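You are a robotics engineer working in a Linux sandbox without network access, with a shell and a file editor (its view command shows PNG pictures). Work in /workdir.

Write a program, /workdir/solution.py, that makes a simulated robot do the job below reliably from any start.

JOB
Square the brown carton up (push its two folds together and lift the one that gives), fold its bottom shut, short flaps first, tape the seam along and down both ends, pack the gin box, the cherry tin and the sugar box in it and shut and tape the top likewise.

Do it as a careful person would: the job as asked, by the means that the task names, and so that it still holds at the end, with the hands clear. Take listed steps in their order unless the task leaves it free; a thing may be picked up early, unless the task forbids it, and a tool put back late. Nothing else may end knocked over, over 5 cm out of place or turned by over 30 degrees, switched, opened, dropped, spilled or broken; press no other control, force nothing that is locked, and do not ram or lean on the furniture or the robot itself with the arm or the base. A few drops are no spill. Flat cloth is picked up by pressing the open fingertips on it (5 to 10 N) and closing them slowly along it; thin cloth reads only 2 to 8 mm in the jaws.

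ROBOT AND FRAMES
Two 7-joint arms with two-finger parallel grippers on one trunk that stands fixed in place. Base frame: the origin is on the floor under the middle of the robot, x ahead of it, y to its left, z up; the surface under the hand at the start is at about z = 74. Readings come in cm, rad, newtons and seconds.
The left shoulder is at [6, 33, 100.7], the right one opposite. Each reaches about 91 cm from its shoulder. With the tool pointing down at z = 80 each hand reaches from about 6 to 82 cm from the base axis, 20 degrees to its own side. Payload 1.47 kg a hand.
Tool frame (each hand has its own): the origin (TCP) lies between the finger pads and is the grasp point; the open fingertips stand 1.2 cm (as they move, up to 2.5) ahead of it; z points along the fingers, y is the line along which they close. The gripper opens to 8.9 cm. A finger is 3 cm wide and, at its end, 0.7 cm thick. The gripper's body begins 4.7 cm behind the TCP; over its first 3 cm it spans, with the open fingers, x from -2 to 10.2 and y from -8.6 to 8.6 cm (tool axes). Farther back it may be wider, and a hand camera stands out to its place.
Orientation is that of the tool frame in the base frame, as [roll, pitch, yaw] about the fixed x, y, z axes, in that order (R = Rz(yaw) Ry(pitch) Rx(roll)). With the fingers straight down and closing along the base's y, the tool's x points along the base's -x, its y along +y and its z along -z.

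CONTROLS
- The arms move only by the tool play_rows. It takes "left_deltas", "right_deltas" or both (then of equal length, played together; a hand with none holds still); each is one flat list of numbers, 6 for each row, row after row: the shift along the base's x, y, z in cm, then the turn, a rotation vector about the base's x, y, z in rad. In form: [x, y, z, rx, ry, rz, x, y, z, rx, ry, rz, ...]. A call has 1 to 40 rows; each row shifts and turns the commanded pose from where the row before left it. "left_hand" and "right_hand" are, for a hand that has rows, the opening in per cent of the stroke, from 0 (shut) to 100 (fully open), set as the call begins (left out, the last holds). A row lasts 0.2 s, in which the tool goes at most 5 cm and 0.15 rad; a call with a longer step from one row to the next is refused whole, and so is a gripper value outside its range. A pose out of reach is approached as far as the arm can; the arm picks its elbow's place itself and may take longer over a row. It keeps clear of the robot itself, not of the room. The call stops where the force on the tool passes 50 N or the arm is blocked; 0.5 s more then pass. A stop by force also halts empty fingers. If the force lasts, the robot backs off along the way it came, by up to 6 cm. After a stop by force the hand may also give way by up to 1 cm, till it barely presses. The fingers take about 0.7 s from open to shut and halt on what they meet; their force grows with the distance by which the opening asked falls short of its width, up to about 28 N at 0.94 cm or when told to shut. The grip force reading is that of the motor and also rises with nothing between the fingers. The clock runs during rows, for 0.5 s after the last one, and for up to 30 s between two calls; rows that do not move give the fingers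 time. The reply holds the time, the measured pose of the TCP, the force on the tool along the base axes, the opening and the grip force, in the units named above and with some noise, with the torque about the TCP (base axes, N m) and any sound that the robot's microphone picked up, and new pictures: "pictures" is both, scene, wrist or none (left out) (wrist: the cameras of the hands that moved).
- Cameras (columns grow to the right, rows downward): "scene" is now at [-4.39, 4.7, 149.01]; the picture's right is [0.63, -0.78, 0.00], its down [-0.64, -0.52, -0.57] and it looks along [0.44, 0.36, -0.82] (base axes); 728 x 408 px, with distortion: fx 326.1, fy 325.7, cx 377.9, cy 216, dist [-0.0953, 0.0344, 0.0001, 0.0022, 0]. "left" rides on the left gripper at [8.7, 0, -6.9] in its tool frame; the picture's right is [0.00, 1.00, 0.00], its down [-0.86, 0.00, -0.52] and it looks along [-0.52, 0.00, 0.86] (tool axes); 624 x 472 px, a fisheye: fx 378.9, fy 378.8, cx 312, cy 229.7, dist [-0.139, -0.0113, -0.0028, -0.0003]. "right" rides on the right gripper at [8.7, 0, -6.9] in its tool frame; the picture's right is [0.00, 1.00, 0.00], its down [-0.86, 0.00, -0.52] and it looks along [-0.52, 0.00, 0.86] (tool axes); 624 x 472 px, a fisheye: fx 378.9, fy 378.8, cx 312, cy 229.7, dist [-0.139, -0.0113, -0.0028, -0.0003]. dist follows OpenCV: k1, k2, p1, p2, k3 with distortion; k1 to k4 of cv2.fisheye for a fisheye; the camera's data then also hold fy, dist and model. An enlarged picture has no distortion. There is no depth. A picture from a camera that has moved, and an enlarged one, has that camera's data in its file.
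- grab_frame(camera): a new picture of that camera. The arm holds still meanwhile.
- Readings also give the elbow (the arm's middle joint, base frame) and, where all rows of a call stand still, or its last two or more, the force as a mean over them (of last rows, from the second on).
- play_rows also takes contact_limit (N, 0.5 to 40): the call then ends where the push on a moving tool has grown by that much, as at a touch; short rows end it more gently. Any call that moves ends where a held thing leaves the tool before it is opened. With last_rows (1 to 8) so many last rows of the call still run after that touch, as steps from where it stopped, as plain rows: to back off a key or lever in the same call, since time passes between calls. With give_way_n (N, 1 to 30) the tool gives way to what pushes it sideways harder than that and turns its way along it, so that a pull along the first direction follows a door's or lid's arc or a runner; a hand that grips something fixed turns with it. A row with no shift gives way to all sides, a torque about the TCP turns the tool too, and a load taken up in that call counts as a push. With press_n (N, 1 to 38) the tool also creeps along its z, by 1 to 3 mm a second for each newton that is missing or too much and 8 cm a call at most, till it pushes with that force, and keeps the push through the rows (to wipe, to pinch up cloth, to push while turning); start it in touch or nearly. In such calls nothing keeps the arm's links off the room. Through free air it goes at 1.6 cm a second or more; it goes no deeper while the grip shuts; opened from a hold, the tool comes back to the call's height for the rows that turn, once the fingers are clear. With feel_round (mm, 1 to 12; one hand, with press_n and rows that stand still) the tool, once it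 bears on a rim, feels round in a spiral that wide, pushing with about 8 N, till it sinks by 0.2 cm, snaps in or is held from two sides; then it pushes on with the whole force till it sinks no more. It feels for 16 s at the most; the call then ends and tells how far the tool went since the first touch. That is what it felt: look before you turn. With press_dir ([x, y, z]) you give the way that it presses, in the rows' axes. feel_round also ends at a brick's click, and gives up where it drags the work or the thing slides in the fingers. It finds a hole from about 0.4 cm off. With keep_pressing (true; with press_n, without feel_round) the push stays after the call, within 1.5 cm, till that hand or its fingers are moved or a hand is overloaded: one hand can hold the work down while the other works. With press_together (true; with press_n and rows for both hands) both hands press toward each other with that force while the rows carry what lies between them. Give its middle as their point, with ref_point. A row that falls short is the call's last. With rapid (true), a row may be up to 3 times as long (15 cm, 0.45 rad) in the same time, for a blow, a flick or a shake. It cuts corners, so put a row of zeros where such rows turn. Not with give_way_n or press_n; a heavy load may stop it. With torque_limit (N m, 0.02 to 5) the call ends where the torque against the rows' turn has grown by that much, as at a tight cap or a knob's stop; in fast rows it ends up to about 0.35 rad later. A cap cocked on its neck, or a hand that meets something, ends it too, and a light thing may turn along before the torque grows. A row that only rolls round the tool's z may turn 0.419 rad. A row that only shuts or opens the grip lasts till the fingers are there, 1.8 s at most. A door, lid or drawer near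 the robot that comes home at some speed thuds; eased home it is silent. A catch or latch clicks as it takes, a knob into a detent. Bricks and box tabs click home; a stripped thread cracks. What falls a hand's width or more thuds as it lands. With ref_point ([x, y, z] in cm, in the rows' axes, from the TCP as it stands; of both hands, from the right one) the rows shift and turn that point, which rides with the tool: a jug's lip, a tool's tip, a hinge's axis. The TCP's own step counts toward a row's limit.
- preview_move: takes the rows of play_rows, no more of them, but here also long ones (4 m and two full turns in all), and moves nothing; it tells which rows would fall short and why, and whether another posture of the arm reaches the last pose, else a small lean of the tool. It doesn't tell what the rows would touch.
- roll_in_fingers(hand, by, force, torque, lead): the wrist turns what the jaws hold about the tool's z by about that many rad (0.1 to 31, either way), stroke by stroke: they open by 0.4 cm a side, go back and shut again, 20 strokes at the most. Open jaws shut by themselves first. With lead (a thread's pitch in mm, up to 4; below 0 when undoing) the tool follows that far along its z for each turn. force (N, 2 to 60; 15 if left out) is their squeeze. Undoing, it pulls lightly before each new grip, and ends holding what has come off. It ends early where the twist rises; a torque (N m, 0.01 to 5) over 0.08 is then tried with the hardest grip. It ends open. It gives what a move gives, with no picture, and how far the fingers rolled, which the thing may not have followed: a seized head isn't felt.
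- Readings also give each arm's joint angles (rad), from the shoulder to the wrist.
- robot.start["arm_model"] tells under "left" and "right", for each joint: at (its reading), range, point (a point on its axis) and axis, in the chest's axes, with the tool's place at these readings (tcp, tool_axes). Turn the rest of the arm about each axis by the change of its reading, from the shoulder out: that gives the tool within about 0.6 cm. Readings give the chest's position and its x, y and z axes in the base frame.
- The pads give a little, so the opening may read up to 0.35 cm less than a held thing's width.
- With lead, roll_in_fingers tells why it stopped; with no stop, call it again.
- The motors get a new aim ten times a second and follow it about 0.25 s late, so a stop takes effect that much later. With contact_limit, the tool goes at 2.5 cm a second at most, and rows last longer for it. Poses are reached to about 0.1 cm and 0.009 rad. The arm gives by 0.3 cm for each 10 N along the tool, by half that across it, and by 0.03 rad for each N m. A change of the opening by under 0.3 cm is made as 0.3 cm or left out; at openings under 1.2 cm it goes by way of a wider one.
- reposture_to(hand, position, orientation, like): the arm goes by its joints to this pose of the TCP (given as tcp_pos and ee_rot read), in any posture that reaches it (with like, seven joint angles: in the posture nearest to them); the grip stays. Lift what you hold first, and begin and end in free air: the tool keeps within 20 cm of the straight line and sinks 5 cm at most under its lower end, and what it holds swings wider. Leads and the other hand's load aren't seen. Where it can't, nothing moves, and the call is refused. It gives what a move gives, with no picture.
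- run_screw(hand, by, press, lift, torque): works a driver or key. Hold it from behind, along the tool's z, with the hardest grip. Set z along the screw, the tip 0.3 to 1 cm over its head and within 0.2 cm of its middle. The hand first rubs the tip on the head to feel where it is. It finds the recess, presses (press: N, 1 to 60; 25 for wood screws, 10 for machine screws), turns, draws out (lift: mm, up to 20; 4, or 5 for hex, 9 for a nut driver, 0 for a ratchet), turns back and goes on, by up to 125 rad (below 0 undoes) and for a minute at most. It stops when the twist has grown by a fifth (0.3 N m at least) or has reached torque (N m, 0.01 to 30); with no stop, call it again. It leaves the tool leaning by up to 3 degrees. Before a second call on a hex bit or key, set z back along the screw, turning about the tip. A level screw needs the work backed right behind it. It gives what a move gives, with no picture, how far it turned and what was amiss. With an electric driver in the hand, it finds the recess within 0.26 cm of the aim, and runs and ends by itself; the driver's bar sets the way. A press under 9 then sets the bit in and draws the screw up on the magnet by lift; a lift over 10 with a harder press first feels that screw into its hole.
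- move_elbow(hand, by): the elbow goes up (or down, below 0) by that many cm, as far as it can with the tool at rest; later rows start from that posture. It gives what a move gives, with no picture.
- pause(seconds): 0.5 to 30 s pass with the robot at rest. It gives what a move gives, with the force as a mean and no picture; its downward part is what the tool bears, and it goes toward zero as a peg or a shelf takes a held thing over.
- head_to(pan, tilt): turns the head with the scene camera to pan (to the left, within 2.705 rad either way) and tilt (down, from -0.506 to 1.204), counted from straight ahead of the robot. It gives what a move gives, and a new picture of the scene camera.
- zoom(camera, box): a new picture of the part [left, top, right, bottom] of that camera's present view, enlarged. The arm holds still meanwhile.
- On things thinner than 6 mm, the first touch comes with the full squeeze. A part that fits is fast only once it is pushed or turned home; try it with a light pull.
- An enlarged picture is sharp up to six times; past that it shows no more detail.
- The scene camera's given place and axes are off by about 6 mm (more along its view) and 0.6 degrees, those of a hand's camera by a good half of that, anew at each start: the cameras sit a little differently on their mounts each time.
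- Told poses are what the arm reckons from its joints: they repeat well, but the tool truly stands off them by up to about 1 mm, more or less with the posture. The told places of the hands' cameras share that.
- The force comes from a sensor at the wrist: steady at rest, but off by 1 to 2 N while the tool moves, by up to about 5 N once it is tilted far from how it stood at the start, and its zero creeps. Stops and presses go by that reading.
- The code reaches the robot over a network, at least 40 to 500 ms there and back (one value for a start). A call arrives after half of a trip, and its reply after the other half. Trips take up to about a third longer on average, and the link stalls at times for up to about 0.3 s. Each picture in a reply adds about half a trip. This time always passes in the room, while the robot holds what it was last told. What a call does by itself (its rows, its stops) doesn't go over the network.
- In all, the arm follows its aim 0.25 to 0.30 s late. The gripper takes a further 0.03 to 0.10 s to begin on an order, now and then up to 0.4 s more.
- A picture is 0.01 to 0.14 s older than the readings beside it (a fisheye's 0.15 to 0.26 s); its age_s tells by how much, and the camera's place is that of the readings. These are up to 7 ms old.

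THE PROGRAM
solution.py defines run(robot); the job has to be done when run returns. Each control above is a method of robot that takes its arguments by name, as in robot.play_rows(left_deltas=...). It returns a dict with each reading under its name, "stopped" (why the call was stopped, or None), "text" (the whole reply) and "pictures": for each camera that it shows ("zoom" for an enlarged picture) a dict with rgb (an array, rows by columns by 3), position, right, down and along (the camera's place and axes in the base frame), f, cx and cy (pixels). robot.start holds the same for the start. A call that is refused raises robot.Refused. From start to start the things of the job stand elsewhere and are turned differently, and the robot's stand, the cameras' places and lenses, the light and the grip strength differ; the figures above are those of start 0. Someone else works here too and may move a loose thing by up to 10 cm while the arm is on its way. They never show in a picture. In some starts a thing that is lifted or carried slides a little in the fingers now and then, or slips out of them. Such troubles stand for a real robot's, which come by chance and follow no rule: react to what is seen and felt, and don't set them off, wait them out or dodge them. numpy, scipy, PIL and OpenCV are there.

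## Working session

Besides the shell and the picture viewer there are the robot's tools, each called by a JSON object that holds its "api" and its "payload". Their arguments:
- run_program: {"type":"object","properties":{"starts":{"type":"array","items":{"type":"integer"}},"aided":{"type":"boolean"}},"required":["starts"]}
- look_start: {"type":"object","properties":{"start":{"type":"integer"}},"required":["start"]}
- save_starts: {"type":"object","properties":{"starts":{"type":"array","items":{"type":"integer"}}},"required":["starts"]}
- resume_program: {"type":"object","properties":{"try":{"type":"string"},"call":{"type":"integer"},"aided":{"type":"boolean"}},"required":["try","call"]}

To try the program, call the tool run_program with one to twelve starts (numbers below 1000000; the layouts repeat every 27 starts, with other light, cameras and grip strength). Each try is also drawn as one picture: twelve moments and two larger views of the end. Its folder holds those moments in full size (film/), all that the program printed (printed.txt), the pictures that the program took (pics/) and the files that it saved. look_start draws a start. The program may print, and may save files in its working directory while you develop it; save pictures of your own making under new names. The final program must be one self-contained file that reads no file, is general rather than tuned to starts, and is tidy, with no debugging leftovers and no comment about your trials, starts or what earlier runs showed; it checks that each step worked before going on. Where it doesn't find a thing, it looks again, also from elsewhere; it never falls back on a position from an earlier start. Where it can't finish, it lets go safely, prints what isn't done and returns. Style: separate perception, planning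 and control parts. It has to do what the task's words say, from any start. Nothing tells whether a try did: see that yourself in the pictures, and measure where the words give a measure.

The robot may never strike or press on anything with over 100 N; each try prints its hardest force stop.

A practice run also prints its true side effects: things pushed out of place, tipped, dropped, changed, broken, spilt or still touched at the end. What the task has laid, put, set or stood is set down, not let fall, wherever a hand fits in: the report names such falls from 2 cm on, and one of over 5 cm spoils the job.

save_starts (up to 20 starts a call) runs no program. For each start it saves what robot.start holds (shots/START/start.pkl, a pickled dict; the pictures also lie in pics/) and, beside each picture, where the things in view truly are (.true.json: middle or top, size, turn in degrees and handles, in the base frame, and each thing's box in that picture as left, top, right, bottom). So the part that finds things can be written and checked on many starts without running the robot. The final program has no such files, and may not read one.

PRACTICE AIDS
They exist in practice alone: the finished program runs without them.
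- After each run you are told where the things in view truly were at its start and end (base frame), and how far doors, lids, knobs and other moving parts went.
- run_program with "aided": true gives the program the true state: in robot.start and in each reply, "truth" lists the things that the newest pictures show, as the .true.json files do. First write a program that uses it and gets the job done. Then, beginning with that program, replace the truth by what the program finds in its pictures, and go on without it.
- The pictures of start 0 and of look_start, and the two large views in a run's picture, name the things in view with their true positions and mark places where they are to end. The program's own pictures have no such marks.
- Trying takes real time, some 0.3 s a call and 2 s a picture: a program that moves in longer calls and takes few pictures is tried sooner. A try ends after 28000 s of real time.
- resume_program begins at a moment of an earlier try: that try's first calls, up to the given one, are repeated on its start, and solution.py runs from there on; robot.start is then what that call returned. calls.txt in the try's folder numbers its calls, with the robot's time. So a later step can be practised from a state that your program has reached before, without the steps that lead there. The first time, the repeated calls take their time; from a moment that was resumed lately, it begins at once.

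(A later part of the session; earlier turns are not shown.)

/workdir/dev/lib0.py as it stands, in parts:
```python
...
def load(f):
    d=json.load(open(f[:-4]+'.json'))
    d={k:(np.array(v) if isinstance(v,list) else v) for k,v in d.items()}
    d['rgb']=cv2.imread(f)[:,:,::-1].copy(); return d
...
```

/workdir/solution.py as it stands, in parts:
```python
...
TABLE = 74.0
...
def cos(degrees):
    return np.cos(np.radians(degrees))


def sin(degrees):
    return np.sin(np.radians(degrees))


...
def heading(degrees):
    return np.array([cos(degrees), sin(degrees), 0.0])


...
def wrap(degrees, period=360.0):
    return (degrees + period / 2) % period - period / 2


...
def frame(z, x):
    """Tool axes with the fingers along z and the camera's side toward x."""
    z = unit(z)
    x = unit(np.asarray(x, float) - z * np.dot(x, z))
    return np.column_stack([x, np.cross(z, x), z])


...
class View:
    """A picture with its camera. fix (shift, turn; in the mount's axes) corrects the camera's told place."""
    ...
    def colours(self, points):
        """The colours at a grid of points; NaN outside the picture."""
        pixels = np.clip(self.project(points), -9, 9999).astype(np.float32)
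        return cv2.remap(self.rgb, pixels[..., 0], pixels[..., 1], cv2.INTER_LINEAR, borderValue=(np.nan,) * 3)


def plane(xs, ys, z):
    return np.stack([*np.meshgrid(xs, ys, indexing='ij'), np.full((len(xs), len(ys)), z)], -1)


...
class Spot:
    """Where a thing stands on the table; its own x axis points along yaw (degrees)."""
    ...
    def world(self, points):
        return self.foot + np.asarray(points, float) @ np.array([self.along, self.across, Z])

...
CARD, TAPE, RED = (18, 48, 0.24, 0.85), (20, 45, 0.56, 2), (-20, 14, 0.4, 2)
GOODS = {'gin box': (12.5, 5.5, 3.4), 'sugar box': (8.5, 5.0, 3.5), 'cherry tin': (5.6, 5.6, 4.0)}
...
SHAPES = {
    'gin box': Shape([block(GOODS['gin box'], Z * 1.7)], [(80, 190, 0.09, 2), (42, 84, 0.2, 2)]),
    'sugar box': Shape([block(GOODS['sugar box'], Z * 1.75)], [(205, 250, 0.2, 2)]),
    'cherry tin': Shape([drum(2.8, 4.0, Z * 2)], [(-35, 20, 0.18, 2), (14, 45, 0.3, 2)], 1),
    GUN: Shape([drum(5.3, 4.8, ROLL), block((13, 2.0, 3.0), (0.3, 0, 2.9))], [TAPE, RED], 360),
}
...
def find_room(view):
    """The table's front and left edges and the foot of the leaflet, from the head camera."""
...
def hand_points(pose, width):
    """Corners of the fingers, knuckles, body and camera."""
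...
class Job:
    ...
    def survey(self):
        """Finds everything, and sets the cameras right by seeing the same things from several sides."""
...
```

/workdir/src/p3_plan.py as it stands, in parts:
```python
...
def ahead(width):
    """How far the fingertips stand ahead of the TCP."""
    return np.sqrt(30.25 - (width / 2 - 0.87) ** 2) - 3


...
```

View /workdir/pics/a.png

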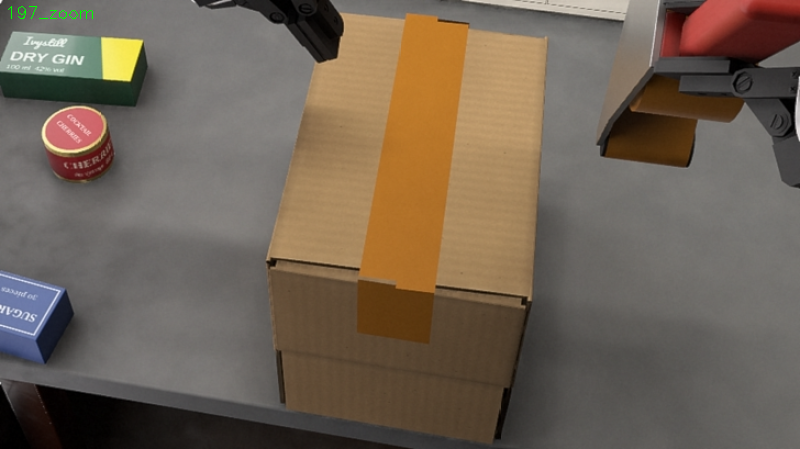

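```bash
cd /workdir
cat > /tmp/pk.py <<'E'
import sys; exec(open('/workdir/solution.py').read().split('import pickle, base64')[0])
from scipy.optimize import differential_evolution as de
def rect(c,th,l,w): 
    a,b=heading(th)[:2],heading(th+90)[:2]
    t=np.linspace(-1,1,15)
    return np.array([c+a*l/2*s+b*w/2*u for s in t for u in (-1,1)]+[c+a*l/2*u+b*w/2*s for s in t for u in (-1,1)])
def dist(P,c,th,l,w):
    q=np.abs((P-c)@np.array([heading(th)[:2],heading(th+90)[:2]]).T)-(l/2,w/2)
    return (np.linalg.norm(np.maximum(q,0),axis=1)+np.minimum(q.max(1),0)).min()
def walls(P): return min(12.03-np.abs(P[:,0]).max(),8.03-np.abs(P[:,1]).max())
def H(c,th,w): return hand_points((np.r_[c,0],frame(-Z,heading(th))),w)[:,:2]
def parts(v,first):
    g,tg,og,s,ts,os_=v[0:2],v[2],v[3],v[4:6],v[6],v[7]
    G=rect(g,tg,12.5,5.5); S=rect(s,ts,8.5,5)
    pg,ps=g+heading(tg)[:2]*og,s+heading(ts)[:2]*os_
    c=[walls(H(pg,tg,6.2)),walls(H(ps,ts,5.7)),walls(G),walls(S),min(dist(G,s,ts,8.5,5),dist(S,g,tg,12.5,5.5))]
    if first=='gin': c.append(dist(rect(ps,ts,3,5.7+2.6),g,tg,12.5,5.5))
    else: c.append(dist(rect(pg,tg,3,6.2+2.6),s,ts,8.5,5))
    return np.array(c)
for first in ('gin','sugar'):
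  for omax in (0.01,1.0):
    r=de(lambda v:-parts(v,first).min()-0.02*parts(v,first).mean(),[(-8,0),(-4,4),(0,90),(-omax*1.5,omax*1.5),(0,9),(-4,4),(90,270),(-omax,omax)],seed=1,maxiter=70,popsize=10,tol=1e-3,polish=False)
    print(first,omax,r.x.round(2),parts(r.x,first).round(2),flush=True)
E
time python3 /tmp/pk.py
```

```text
gin 0.01 [-5.0000e+00 -1.1400e+00  4.3210e+01  0.0000e+00  5.4600e+00 -1.7400e+00
  1.3341e+02  1.0000e-02] [0.6  0.58 0.59 1.48 0.61 3.35]
gin 1.0 [ -4.66  -0.39  38.3   -0.57   6.16  -1.56 138.72   0.65] [0.76 0.75 0.76 1.03 0.82 2.92]
sugar 0.01 [-4.6400e+00  3.1000e-01  3.1650e+01 -1.0000e-02  5.5200e+00 -4.4000e-01
  2.1036e+02  0.0000e+00] [0.63 0.64 0.63 1.57 0.63 2.55]
sugar 1.0 [ -4.51   0.7   32.03  -1.13   5.6   -0.23 209.75   0.22] [0.74 0.75 0.76 1.5  0.74 3.51]
real	1m6.623s
user	1m6.585s
sys	0m0.072s
```

```bash
cd /workdir && python3 - <<'E'
import json,glob
for f in ['shots/20/pics/000_scene.true.json']+glob.glob('runs/042*/pics/*.true.json')[:1]:
    try:
        d=json.load(open(f))
        for t in (d if isinstance(d,list) else d.get('things',d)):
            if 'inside' in str(t) or 'tin' in str(t): print(t)
    except Exception as e: print(e)
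E
cat > /tmp/pk.py <<'E'
import sys; exec(open('/workdir/solution.py').read().split('import pickle, base64')[0])
from scipy.optimize import differential_evolution as de
t=np.linspace(-1,1,9); U=np.array([(s,u) for s in t for u in (-1,1)]+[(u,s) for s in t for u in (-1,1)])/2
def R(th): th=np.radians(th); c,s=np.cos(th),np.sin(th); return np.stack([np.stack([c,s],-1),np.stack([-s,c],-1)],-2)
def rect(c,th,l,w): return c[:,None]+(U*(l,w))@R(th)
def dist(P,c,th,l,w):
    q=np.abs((P-c[:,None])@R(th).transpose(0,2,1))-(l/2,w/2)
    return (np.linalg.norm(np.maximum(q,0),axis=-1)+np.minimum(q.max(-1),0)).min(-1)
def walls(P): return np.minimum(12.03-np.abs(P[...,0]).max(-1),8.03-np.abs(P[...,1]).max(-1))
HP={(w,tl):hand_points((np.zeros(3),frame(-Z*cos(tl)-X*sin(tl),X)),w)[:,:2] for w in (6.1,5.6) for tl in (0,15)}
def parts(v,first,tin,tl):
    g,tg,og,s,ts,os_=v[0:2].T,v[2],v[3],v[4:6].T,v[6],v[7]
    G=rect(g,tg,12.5,5.5); S=rect(s,ts,8.5,5); T=np.tile(tin,(len(g),1,1))
    pg,ps=g+R(tg)[:,0]*og[:,None],s+R(ts)[:,0]*os_[:,None]
    c=[walls(pg[:,None]+HP[6.1,tl]@R(tg)),walls(ps[:,None]+HP[5.6,tl]@R(ts)),walls(G),walls(S),np.minimum(dist(G,s,ts,8.5,5),dist(S,g,tg,12.5,5.5))]
    c+=[dist(T,g,tg,12.5,5.5)-2.8,dist(T,pg,tg,3,8.7)-2.8,dist(T,s,ts,8.5,5)-2.8,dist(T,ps,ts,3,8.2)-2.8]
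    if first=='gin': c.append(dist(rect(ps,ts,3,5.6+2.6),g,tg,12.5,5.5))
    else: c.append(dist(rect(pg,tg,3,6.1+2.6),s,ts,8.5,5))
    return np.array(c)
for tl in (0,15):
 for tin in ((-8.9,4.9),(-8.9,3),(-8.5,1.3)):
  for first in ('gin','sugar'):
    best=None
    for b in ([(-8,9),(-4,4),(-90,90),(-2,2),(-8,9),(-4,4),(90,270),(-1.3,1.3)],[(-8,9),(-4,4),(90,270),(-2,2),(-8,9),(-4,4),(-90,90),(-1.3,1.3)]):
      for seed in (1,2):
        r=de(lambda v:-parts(v,first,tin,tl).min(0),b,seed=seed,maxiter=250,popsize=15,tol=1e-3,polish=False,vectorized=True,updating='deferred')
        if best is None or r.fun<best.fun: best=r
    print(tl,tin,first,'%.2f'%-best.fun,' '.join('%.1f'%x for x in best.x),flush=True)
E
time python3 /tmp/pk.py
```

```text
{'name': 'brown carton inside', 'top': [52.3, 16.0, 82.3], 'size': [22.8, 14.8], 'yaw': -90.0}
{'name': 'cherry tin', 'centre': [59.5, 36.7, 76.0], 'size': [5.6, 5.6, 4.0], 'yaw': -126.0, 'tilt': 0, 'foot_top_z': [74.0, 78.0], 'box': [381, 201, 397, 221]}
0 (-8.9, 4.9) gin 0.77 4.7 -0.0 140.9 -1.3 -5.2 -2.1 42.6 1.3
0 (-8.9, 4.9) sugar 0.72 -3.8 -1.1 41.3 0.1 6.4 -2.4 134.7 1.3
0 (-8.9, 3) gin 0.61 4.7 0.1 139.5 -1.5 -3.9 -2.6 46.2 1.3
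0 (-8.9, 3) sugar 0.60 4.2 0.7 -50.4 -1.5 -2.9 -2.4 129.7 0.7
0 (-8.5, 1.3) gin 0.46 4.8 0.5 -52.5 -1.9 -1.9 -2.8 134.0 1.3
0 (-8.5, 1.3) sugar 0.35 4.6 0.7 139.6 -2.0 -2.5 -2.8 49.6 1.3
15 (-8.9, 4.9) gin 0.75 -4.5 -1.8 29.0 2.0 6.4 2.3 215.2 1.3
15 (-8.9, 4.9) sugar 0.75 -4.5 -1.9 28.9 2.0 6.4 2.3 215.3 1.3
15 (-8.9, 3) gin 0.62 -3.9 -2.0 28.9 2.0 6.5 2.8 218.8 1.3
15 (-8.9, 3) sugar 0.62 -3.9 -2.0 28.9 2.0 6.5 2.8 218.8 1.3
15 (-8.5, 1.3) gin 0.30 -2.9 -2.3 28.9 2.0 6.8 3.1 218.7 1.3
15 (-8.5, 1.3) sugar 0.30 -2.9 -2.3 28.9 2.0 6.8 3.1 218.7 1.3
real	0m28.788s
user	0m28.651s
sys	0m0.104s
```

```bash
cd /workdir && cat > /tmp/pk2.py <<'E'
exec(open('/tmp/pk.py').read().split('HP={')[0])
import itertools
HP={(w,tl):hand_points((np.zeros(3),frame(-Z*cos(tl)-X*sin(tl),X)),w)[:,:2] for w in (6.1,5.6,6.2) for tl in (0,10,15,20,25,30,35)}
def shift(w,tl): return -(ahead(w)-0.7)*sin(tl)   # pad centre from TCP
def parts(v,order,tt,tl):
    g,tg,og,s,ts,os_,c,tc=v[0:2].T,v[2],v[3],v[4:6].T,v[6],v[7],v[8:10].T,v[10]
    G=rect(g,tg,12.5,5.5); S=rect(s,ts,8.5,5); T=c[:,None]
    pg,ps=g+R(tg)[:,0]*og[:,None],s+R(ts)[:,0]*os_[:,None]
    hand=lambda p,th,w,tl: p[:,None]+(HP[w,tl]-(shift(w,tl),0))@R(th)
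    o=[walls(hand(pg,tg,6.1,tl)),walls(hand(ps,ts,5.6,tl)),walls(hand(c,tc,6.2,tt)),walls(G),walls(S),walls(T)-2.8,np.minimum(dist(G,s,ts,8.5,5),dist(S,g,tg,12.5,5.5))]
    o+=[dist(T,g,tg,12.5,5.5)-2.8,dist(T,s,ts,8.5,5)-2.8]
    F=dict(g=(pg,tg,3.3,8.7),s=(ps,ts,3.3,8.2),t=(c,tc,3.6,8.8)); B=dict(g=(g,tg,12.5,5.5),s=(s,ts,8.5,5))
    for i,a in enumerate(order):
        for b in order[i+1:]:
            o.append(dist(T,*F[b])-2.8 if a=='t' else dist(rect(*F[b]),*B[a]))
    return np.array(o)
for tt,tl in ((25,0),(35,0),(30,15),(0,20)):
  for order in ('tgs','tsg'):
    best=None
    for b in ([(-8,9),(-4,4),(-90,90),(-2.5,2.5),(-8,9),(-4,4),(90,270),(-1.5,1.5)],[(-8,9),(-4,4),(90,270),(-2.5,2.5),(-8,9),(-4,4),(-90,90),(-1.5,1.5)],[(-8,9),(-4,4),(90,270),(-2.5,2.5),(-8,9),(-4,4),(90,270),(-1.5,1.5)]):
      for seed in (1,2):
        r=de(lambda v:-parts(v,order,tt,tl).min(0),b+[(-9,0),(0,5),(-70,30)],seed=seed,maxiter=400,popsize=12,tol=1e-3,polish=False,vectorized=True,updating='deferred')
        if best is None or r.fun<best.fun: best=r
    print(tt,tl,order,'%.2f'%-best.fun,' '.join('%.1f'%x for x in best.x),flush=True)
E
time python3 /tmp/pk2.py
```

```text
25 0 tgs 0.64 -0.9 0.8 228.3 -1.2 6.6 -2.5 136.3 1.5 -7.8 2.4 -35.6
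25 0 tsg 0.58 4.6 0.9 147.8 -1.2 -2.2 -2.6 132.3 1.0 -7.7 2.7 -37.6
35 0 tgs 0.48 4.5 0.2 137.5 -1.7 -3.4 -2.8 46.1 1.5 -8.2 2.9 -33.2
35 0 tsg 0.59 4.7 0.9 148.5 -1.1 -2.1 -2.6 132.8 1.1 -8.3 2.1 -27.1
30 15 tgs 0.58 4.8 0.5 218.1 -2.5 -6.6 -2.9 37.1 1.3 -1.6 3.2 -39.2
30 15 tsg 0.58 4.8 0.5 218.1 -2.5 -6.6 -2.9 37.4 1.3 -1.6 3.3 -39.3
0 20 tgs 0.11 5.1 -2.7 154.5 2.5 -7.2 -3.1 47.4 -0.5 -2.6 2.4 -50.0
0 20 tsg 0.11 5.1 -2.7 154.4 2.5 -7.2 -3.1 47.2 -0.5 -2.6 2.4 -49.9
real	0m53.172s
user	0m53.241s
sys	0m0.056s
```

```bash
cd /workdir
cp /tmp/pk.py /tmp/pk2.py /tmp/v.py dev/; python3 - <<'E'
import pickle
L=pickle.load(open('/workdir/dev/layouts.pkl','rb')); print(type(L), (list(L.items()) if isinstance(L,dict) else L)[0])
E
cat /tmp/v.py
```

```text
<class 'dict'> (0, ({'front': 28.5, 'left': 59.25, 'back': 77.75}, {'flat carton': {'x': np.float64(42.925988915738245), 'y': np.float64(14.844199357305564), 'yaw': np.float64(-69.30767506737675)}, 'tape gun': {'x': np.float64(44.734494269322184), 'y': np.float64(-13.99806429938469), 'yaw': np.float64(-10.88364159391665)}, 'gin box': {'x': np.float64(54.687118387439455), 'y': np.float64(52.85800956522285), 'yaw': np.float64(-89.77533844054989)}, 'sugar box': {'x': np.float64(63.78727199908157), 'y': np.float64(51.58279797834155), 'yaw': np.float64(-66.49627199534027)}, 'cherry tin': {'x': np.float64(40.4881921435876), 'y': np.float64(45.41357124312892), 'yaw': np.float64(-0.07204294872826275)}}))
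import pickle,glob,sys,json,time
sys.path.insert(0,'/workdir')
from solution import *
L=pickle.load(open('/workdir/dev/layouts.pkl','rb'))
for s in range(27):
    d=pickle.load(open(glob.glob(f'/workdir/runs/0[23][901]_start{s}/survey.pkl')[-1],'rb'))
    room=find_room(View(d['pic'])); view=View(d.get('zoom',d['pic'])); o=f'{s:2}'
    deep = (room.front, room.front + 50)
    places = {name: (deep, (room.left - 32, room.left), 90) for name in GOODS}
    places[GUN] = (deep, (room.left - 88, room.left - 55), 45); things={}
    for name, (xs, ys, swing) in places.items():
        p,q = fit([view], SHAPES[name], search(view, SHAPES[name], xs, ys), 6, swing); things[name]=p
        o+=' %.1f/%.2f'%(p.distance(Spot(**L[s][1][name])),q)
    spot=fit([view], FLAT, search(view, FLAT, (room.front - 8, room.back), (room.left - 80, room.left - 10)), 6, 45)[0]
    t0=time.time(); t=flat_target(spot,room,bulks(things)); dn=plan_square(t,0)['down']
    log(o,spot,'same' if t is spot else t,clearance(hand_points(dn['left'][1],0),bulks(things)),clearance(hand_points(dn['right'][1],STROKE),bulks(things)),time.time()-t0)
```

```bash
cd /workdir && python3 - <<'E'
import pickle,sys,numpy as np,cv2
exec(open('/workdir/solution.py').read().split('import pickle, base64')[0])
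L=pickle.load(open('/workdir/dev/layouts.pkl','rb'))
S=2.6; W,H=int(100*S),int(80*S); im=np.full((H*5,W*6,3),255,np.uint8)
for s in range(27):
    r,T=L[s]; ox,oy=(s%6)*W,(s//6)*H
    px=lambda p:(int(ox+(68-p[1])*S),int(oy+(98-p[0])*S))
    cv2.rectangle(im,(ox,oy),(ox+W-1,oy+H-1),(0,0,0),1)
    cv2.line(im,px((r['front'],r['left'])),px((97,r['left'])),(255,0,0),1); cv2.line(im,px((r['front'],r['left'])),px((r['front'],-31)),(0,0,0),1)
    cv2.line(im,px((r['back'],r['left']-20)),px((r['back'],r['left']-55)),(120,120,120),1)
    cv2.putText(im,str(s),(ox+W-28,oy+15),0,.5,(0,0,0),1)
    for n,v in T.items():
        sp=Spot(**v); sh=SHAPES.get(n)
        if sh is None: continue
        for part in sh.parts:
            P=np.array([px(p) for p in sp.world(part)],np.int32); cv2.fillConvexPoly(im,cv2.convexHull(P),{'gin box':(0,150,0),'sugar box':(200,80,0),'cherry tin':(0,0,200)}.get(n,(0,140,255)))
    print(s,'f%.0f l%.0f b%.0f'%(r['front'],r['left'],r['back']),*['%s(%.0f,%.0f,%.0f)'%(n[0],T[n]['x'],r['left']-T[n]['y'],wrap(T[n]['yaw'],180)) for n in GOODS])
cv2.imwrite('pics/a.png',im)
E
```

```text
0 f28 l59 b78 g(55,6,-90) s(64,8,-66) c(40,14,-0)
1 f38 l53 b84 g(71,8,-51) s(48,14,71) c(77,22,3)
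2 f38 l47 b74 g(70,6,-8) s(45,12,-67) c(55,11,-4)
3 f38 l56 b79 g(68,14,59) s(51,15,3) c(44,6,3)
4 f37 l52 b80 g(64,17,18) s(43,9,45) c(65,5,5)
5 f39 l48 b88 g(67,14,-89) s(51,8,-62) c(51,18,-8)
6 f32 l45 b78 g(59,15,-1) s(46,11,-78) c(57,5,4)
7 f42 l46 b91 g(80,8,39) s(49,18,-79) c(67,10,-2)
8 f48 l47 b98 g(81,7,14) s(56,17,-20) c(61,5,6)
9 f43 l48 b91 g(67,16,-19) s(52,16,-89) c(57,6,6)
10 f40 l53 b90 g(72,11,-85) s(81,10,-80) c(56,13,-2)
11 f38 l53 b83 g(70,11,58) s(44,12,-0) c(56,14,-1)
12 f32 l51 b76 g(65,10,-48) s(40,17,-45) c(52,6,-5)
13 f36 l51 b86 g(75,10,21) s(42,12,-70) c(51,7,5)
14 f47 l51 b94 g(75,12,-41) s(54,16,-89) c(62,7,5)
15 f49 l52 b88 g(73,9,-10) s(59,6,-2) c(60,15,10)
16 f37 l50 b76 g(66,10,85) s(44,9,-20) c(57,12,2)
17 f32 l51 b78 g(72,8,-75) s(44,19,-4) c(44,11,10)
18 f18 l58 b66 g(59,5,2) s(29,12,6) c(40,7,1)
19 f44 l45 b86 g(76,19,-3) s(51,18,69) c(64,12,7)
20 f36 l52 b85 g(67,11,-82) s(40,15,83) c(58,14,-1)
21 f22 l56 b69 g(62,22,85) s(38,9,85) c(49,11,-5)
22 f42 l47 b78 g(82,8,-31) s(57,9,74) c(69,17,4)
23 f36 l52 b78 g(66,7,1) s(45,12,62) c(59,18,0)
24 f32 l53 b82 g(71,20,86) s(43,14,26) c(53,6,3)
25 f47 l51 b89 g(82,8,23) s(60,16,10) c(70,14,3)
26 f31 l52 b80 g(71,8,47) s(42,7,62) c(59,6,11)
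```

View /workdir/pics/a.png

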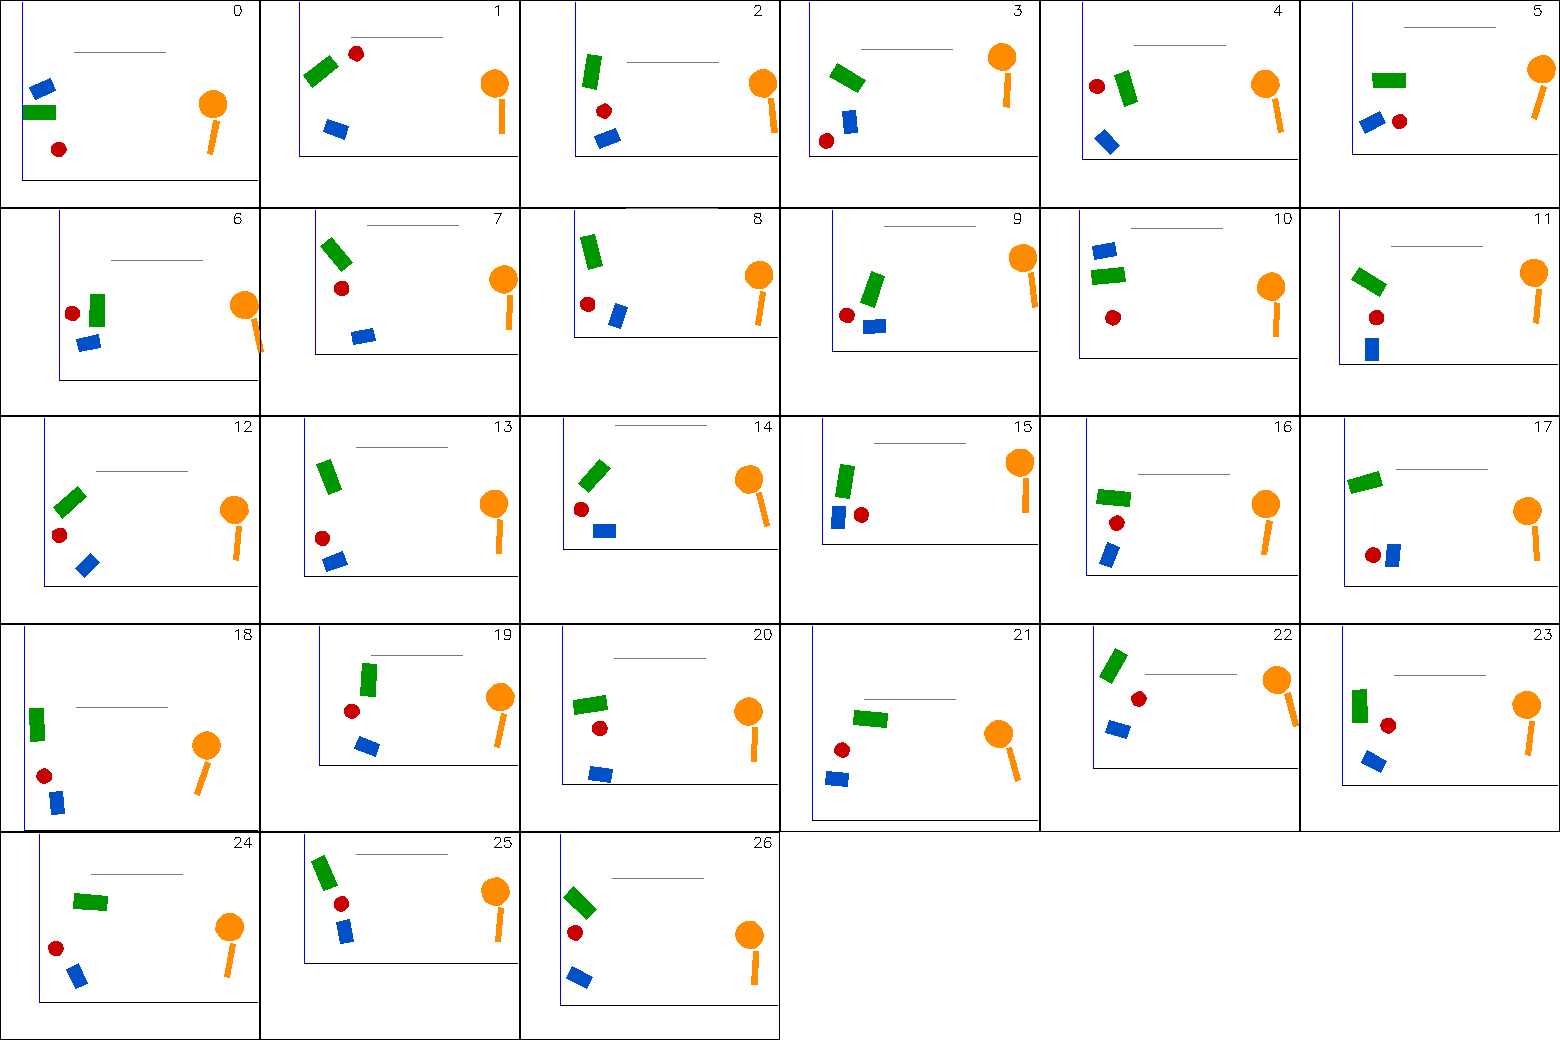

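```bash
cd /workdir && cat > /tmp/pk3.py <<'E'
exec(open('/tmp/pk2.py').read().split('for tt,tl in')[0])
def allp(v,tt,orders): return np.vstack([parts(v,o,tt,0) for o in orders])
for tt,orders in ((25,['gts']),(30,['gts']),(20,['gts']),(25,['gts','stg']),(30,['gts','stg'])):
    res=[]
    for b in ([(-8,9),(-4,4),(-90,90),(-2.5,2.5),(-8,9),(-4,4),(90,270),(-1.5,1.5)],[(-3,2),(-4,4),(90,270),(-2.5,2.5),(3,9),(-4,4),(90,270),(-1.5,1.5)],[(2,9),(-4,4),(90,270),(-2.5,2.5),(-8,2),(-4,4),(-90,90),(-1.5,1.5)],[(2,9),(-4,4),(90,270),(-2.5,2.5),(-8,2),(-4,4),(90,270),(-1.5,1.5)]):
      for seed in (1,2):
        r=de(lambda v:-allp(v,tt,orders).min(0),b+[(-9,-5),(0,5),(-60,0)],seed=seed,maxiter=500,popsize=12,tol=1e-3,polish=False,vectorized=True,updating='deferred')
        res.append(r)
    for best in sorted(res,key=lambda r:r.fun)[:3]: print(tt,orders,'%.2f'%-best.fun,' '.join('%.2f'%x for x in best.x),flush=True)
E
time python3 /tmp/pk3.py
```

```text
25 ['gts'] 0.65 -0.97 0.61 227.36 -1.39 6.61 -2.60 135.11 1.49 -7.76 2.40 -35.63
25 ['gts'] 0.65 -2.10 -0.60 47.40 -1.41 6.61 -2.60 134.89 1.50 -7.79 2.36 -35.32
25 ['gts'] 0.55 4.57 0.47 -51.09 -1.83 -2.46 -2.63 131.27 1.00 -7.73 2.85 -38.71
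30 ['gts'] 0.65 -1.20 0.46 227.47 -1.62 6.59 -2.60 134.99 1.50 -8.08 2.14 -30.56
30 ['gts'] 0.62 -1.24 0.79 229.87 -1.39 6.41 -2.18 138.48 1.37 -7.70 3.04 -37.96
30 ['gts'] 0.62 -2.56 -0.65 49.43 -1.57 6.38 -2.54 134.77 1.43 -7.68 3.04 -37.96
20 ['gts'] 0.63 -0.75 0.78 229.76 -1.41 6.62 -2.62 134.99 1.48 -7.73 2.10 -35.80
20 ['gts'] 0.63 -1.37 0.04 229.75 -2.38 6.62 -2.63 135.04 1.49 -7.74 2.10 -35.80
20 ['gts'] 0.52 4.43 0.76 -51.61 -1.47 -2.27 -2.69 132.51 1.09 -7.68 2.61 -39.47
25 ['gts', 'stg'] 0.54 4.32 0.80 -51.13 -1.42 -2.46 -2.62 129.70 0.99 -7.73 2.88 -38.92
25 ['gts', 'stg'] 0.47 5.04 0.04 138.97 -1.23 -3.30 -2.78 45.17 1.47 -7.68 3.28 -41.69
25 ['gts', 'stg'] 0.47 4.84 0.29 139.38 -1.54 -3.25 -2.75 46.57 1.25 -7.68 3.30 -41.84
30 ['gts', 'stg'] 0.59 4.27 0.70 -50.41 -1.53 -2.69 -2.57 129.73 0.89 -7.75 3.16 -38.74
30 ['gts', 'stg'] 0.50 4.98 0.13 139.57 -1.31 -3.43 -2.75 45.24 1.43 -7.77 3.38 -40.02
30 ['gts', 'stg'] 0.50 4.88 0.23 139.56 -1.46 -3.44 -2.75 45.21 1.48 -7.79 3.38 -39.80
real	1m14.146s
user	1m14.149s
sys	0m0.072s
```

```bash
cd /workdir && cat > /tmp/lf.py <<'E'
import pickle,glob,sys
exec(open('/workdir/solution.py').read().split('import pickle, base64')[0])
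ims=[]
for s in range(27):
    d=pickle.load(open(glob.glob(f'/workdir/runs/0[23][901]_start{s}/survey.pkl')[-1],'rb'))
    view=View(d['pic']); r=find_room(view)
    xs,ys=np.arange(r.back+25,r.back-15,-0.4),np.arange(r.left+5,r.left-80,-0.4)
    im=np.nan_to_num(view.colours(plane(xs,ys,TABLE))).astype(np.uint8)[...,::-1].copy()
    for k in (0,20,40,60): cv2.line(im,(int((5+k)/.4),60),(int((5+k)/.4),72),(0,255,0),1)
    cv2.line(im,(0,62),(20,62),(0,0,255),1); cv2.putText(im,str(s),(170,95),0,.5,(0,255,255),1); ims.append(im)
ims+= [ims[0]*0]*3
cv2.imwrite('/workdir/pics/a.png',np.vstack([np.hstack(ims[i:i+6]) for i in range(0,30,6)]))
E
python3 /tmp/lf.py
```

```text
(no output)
```

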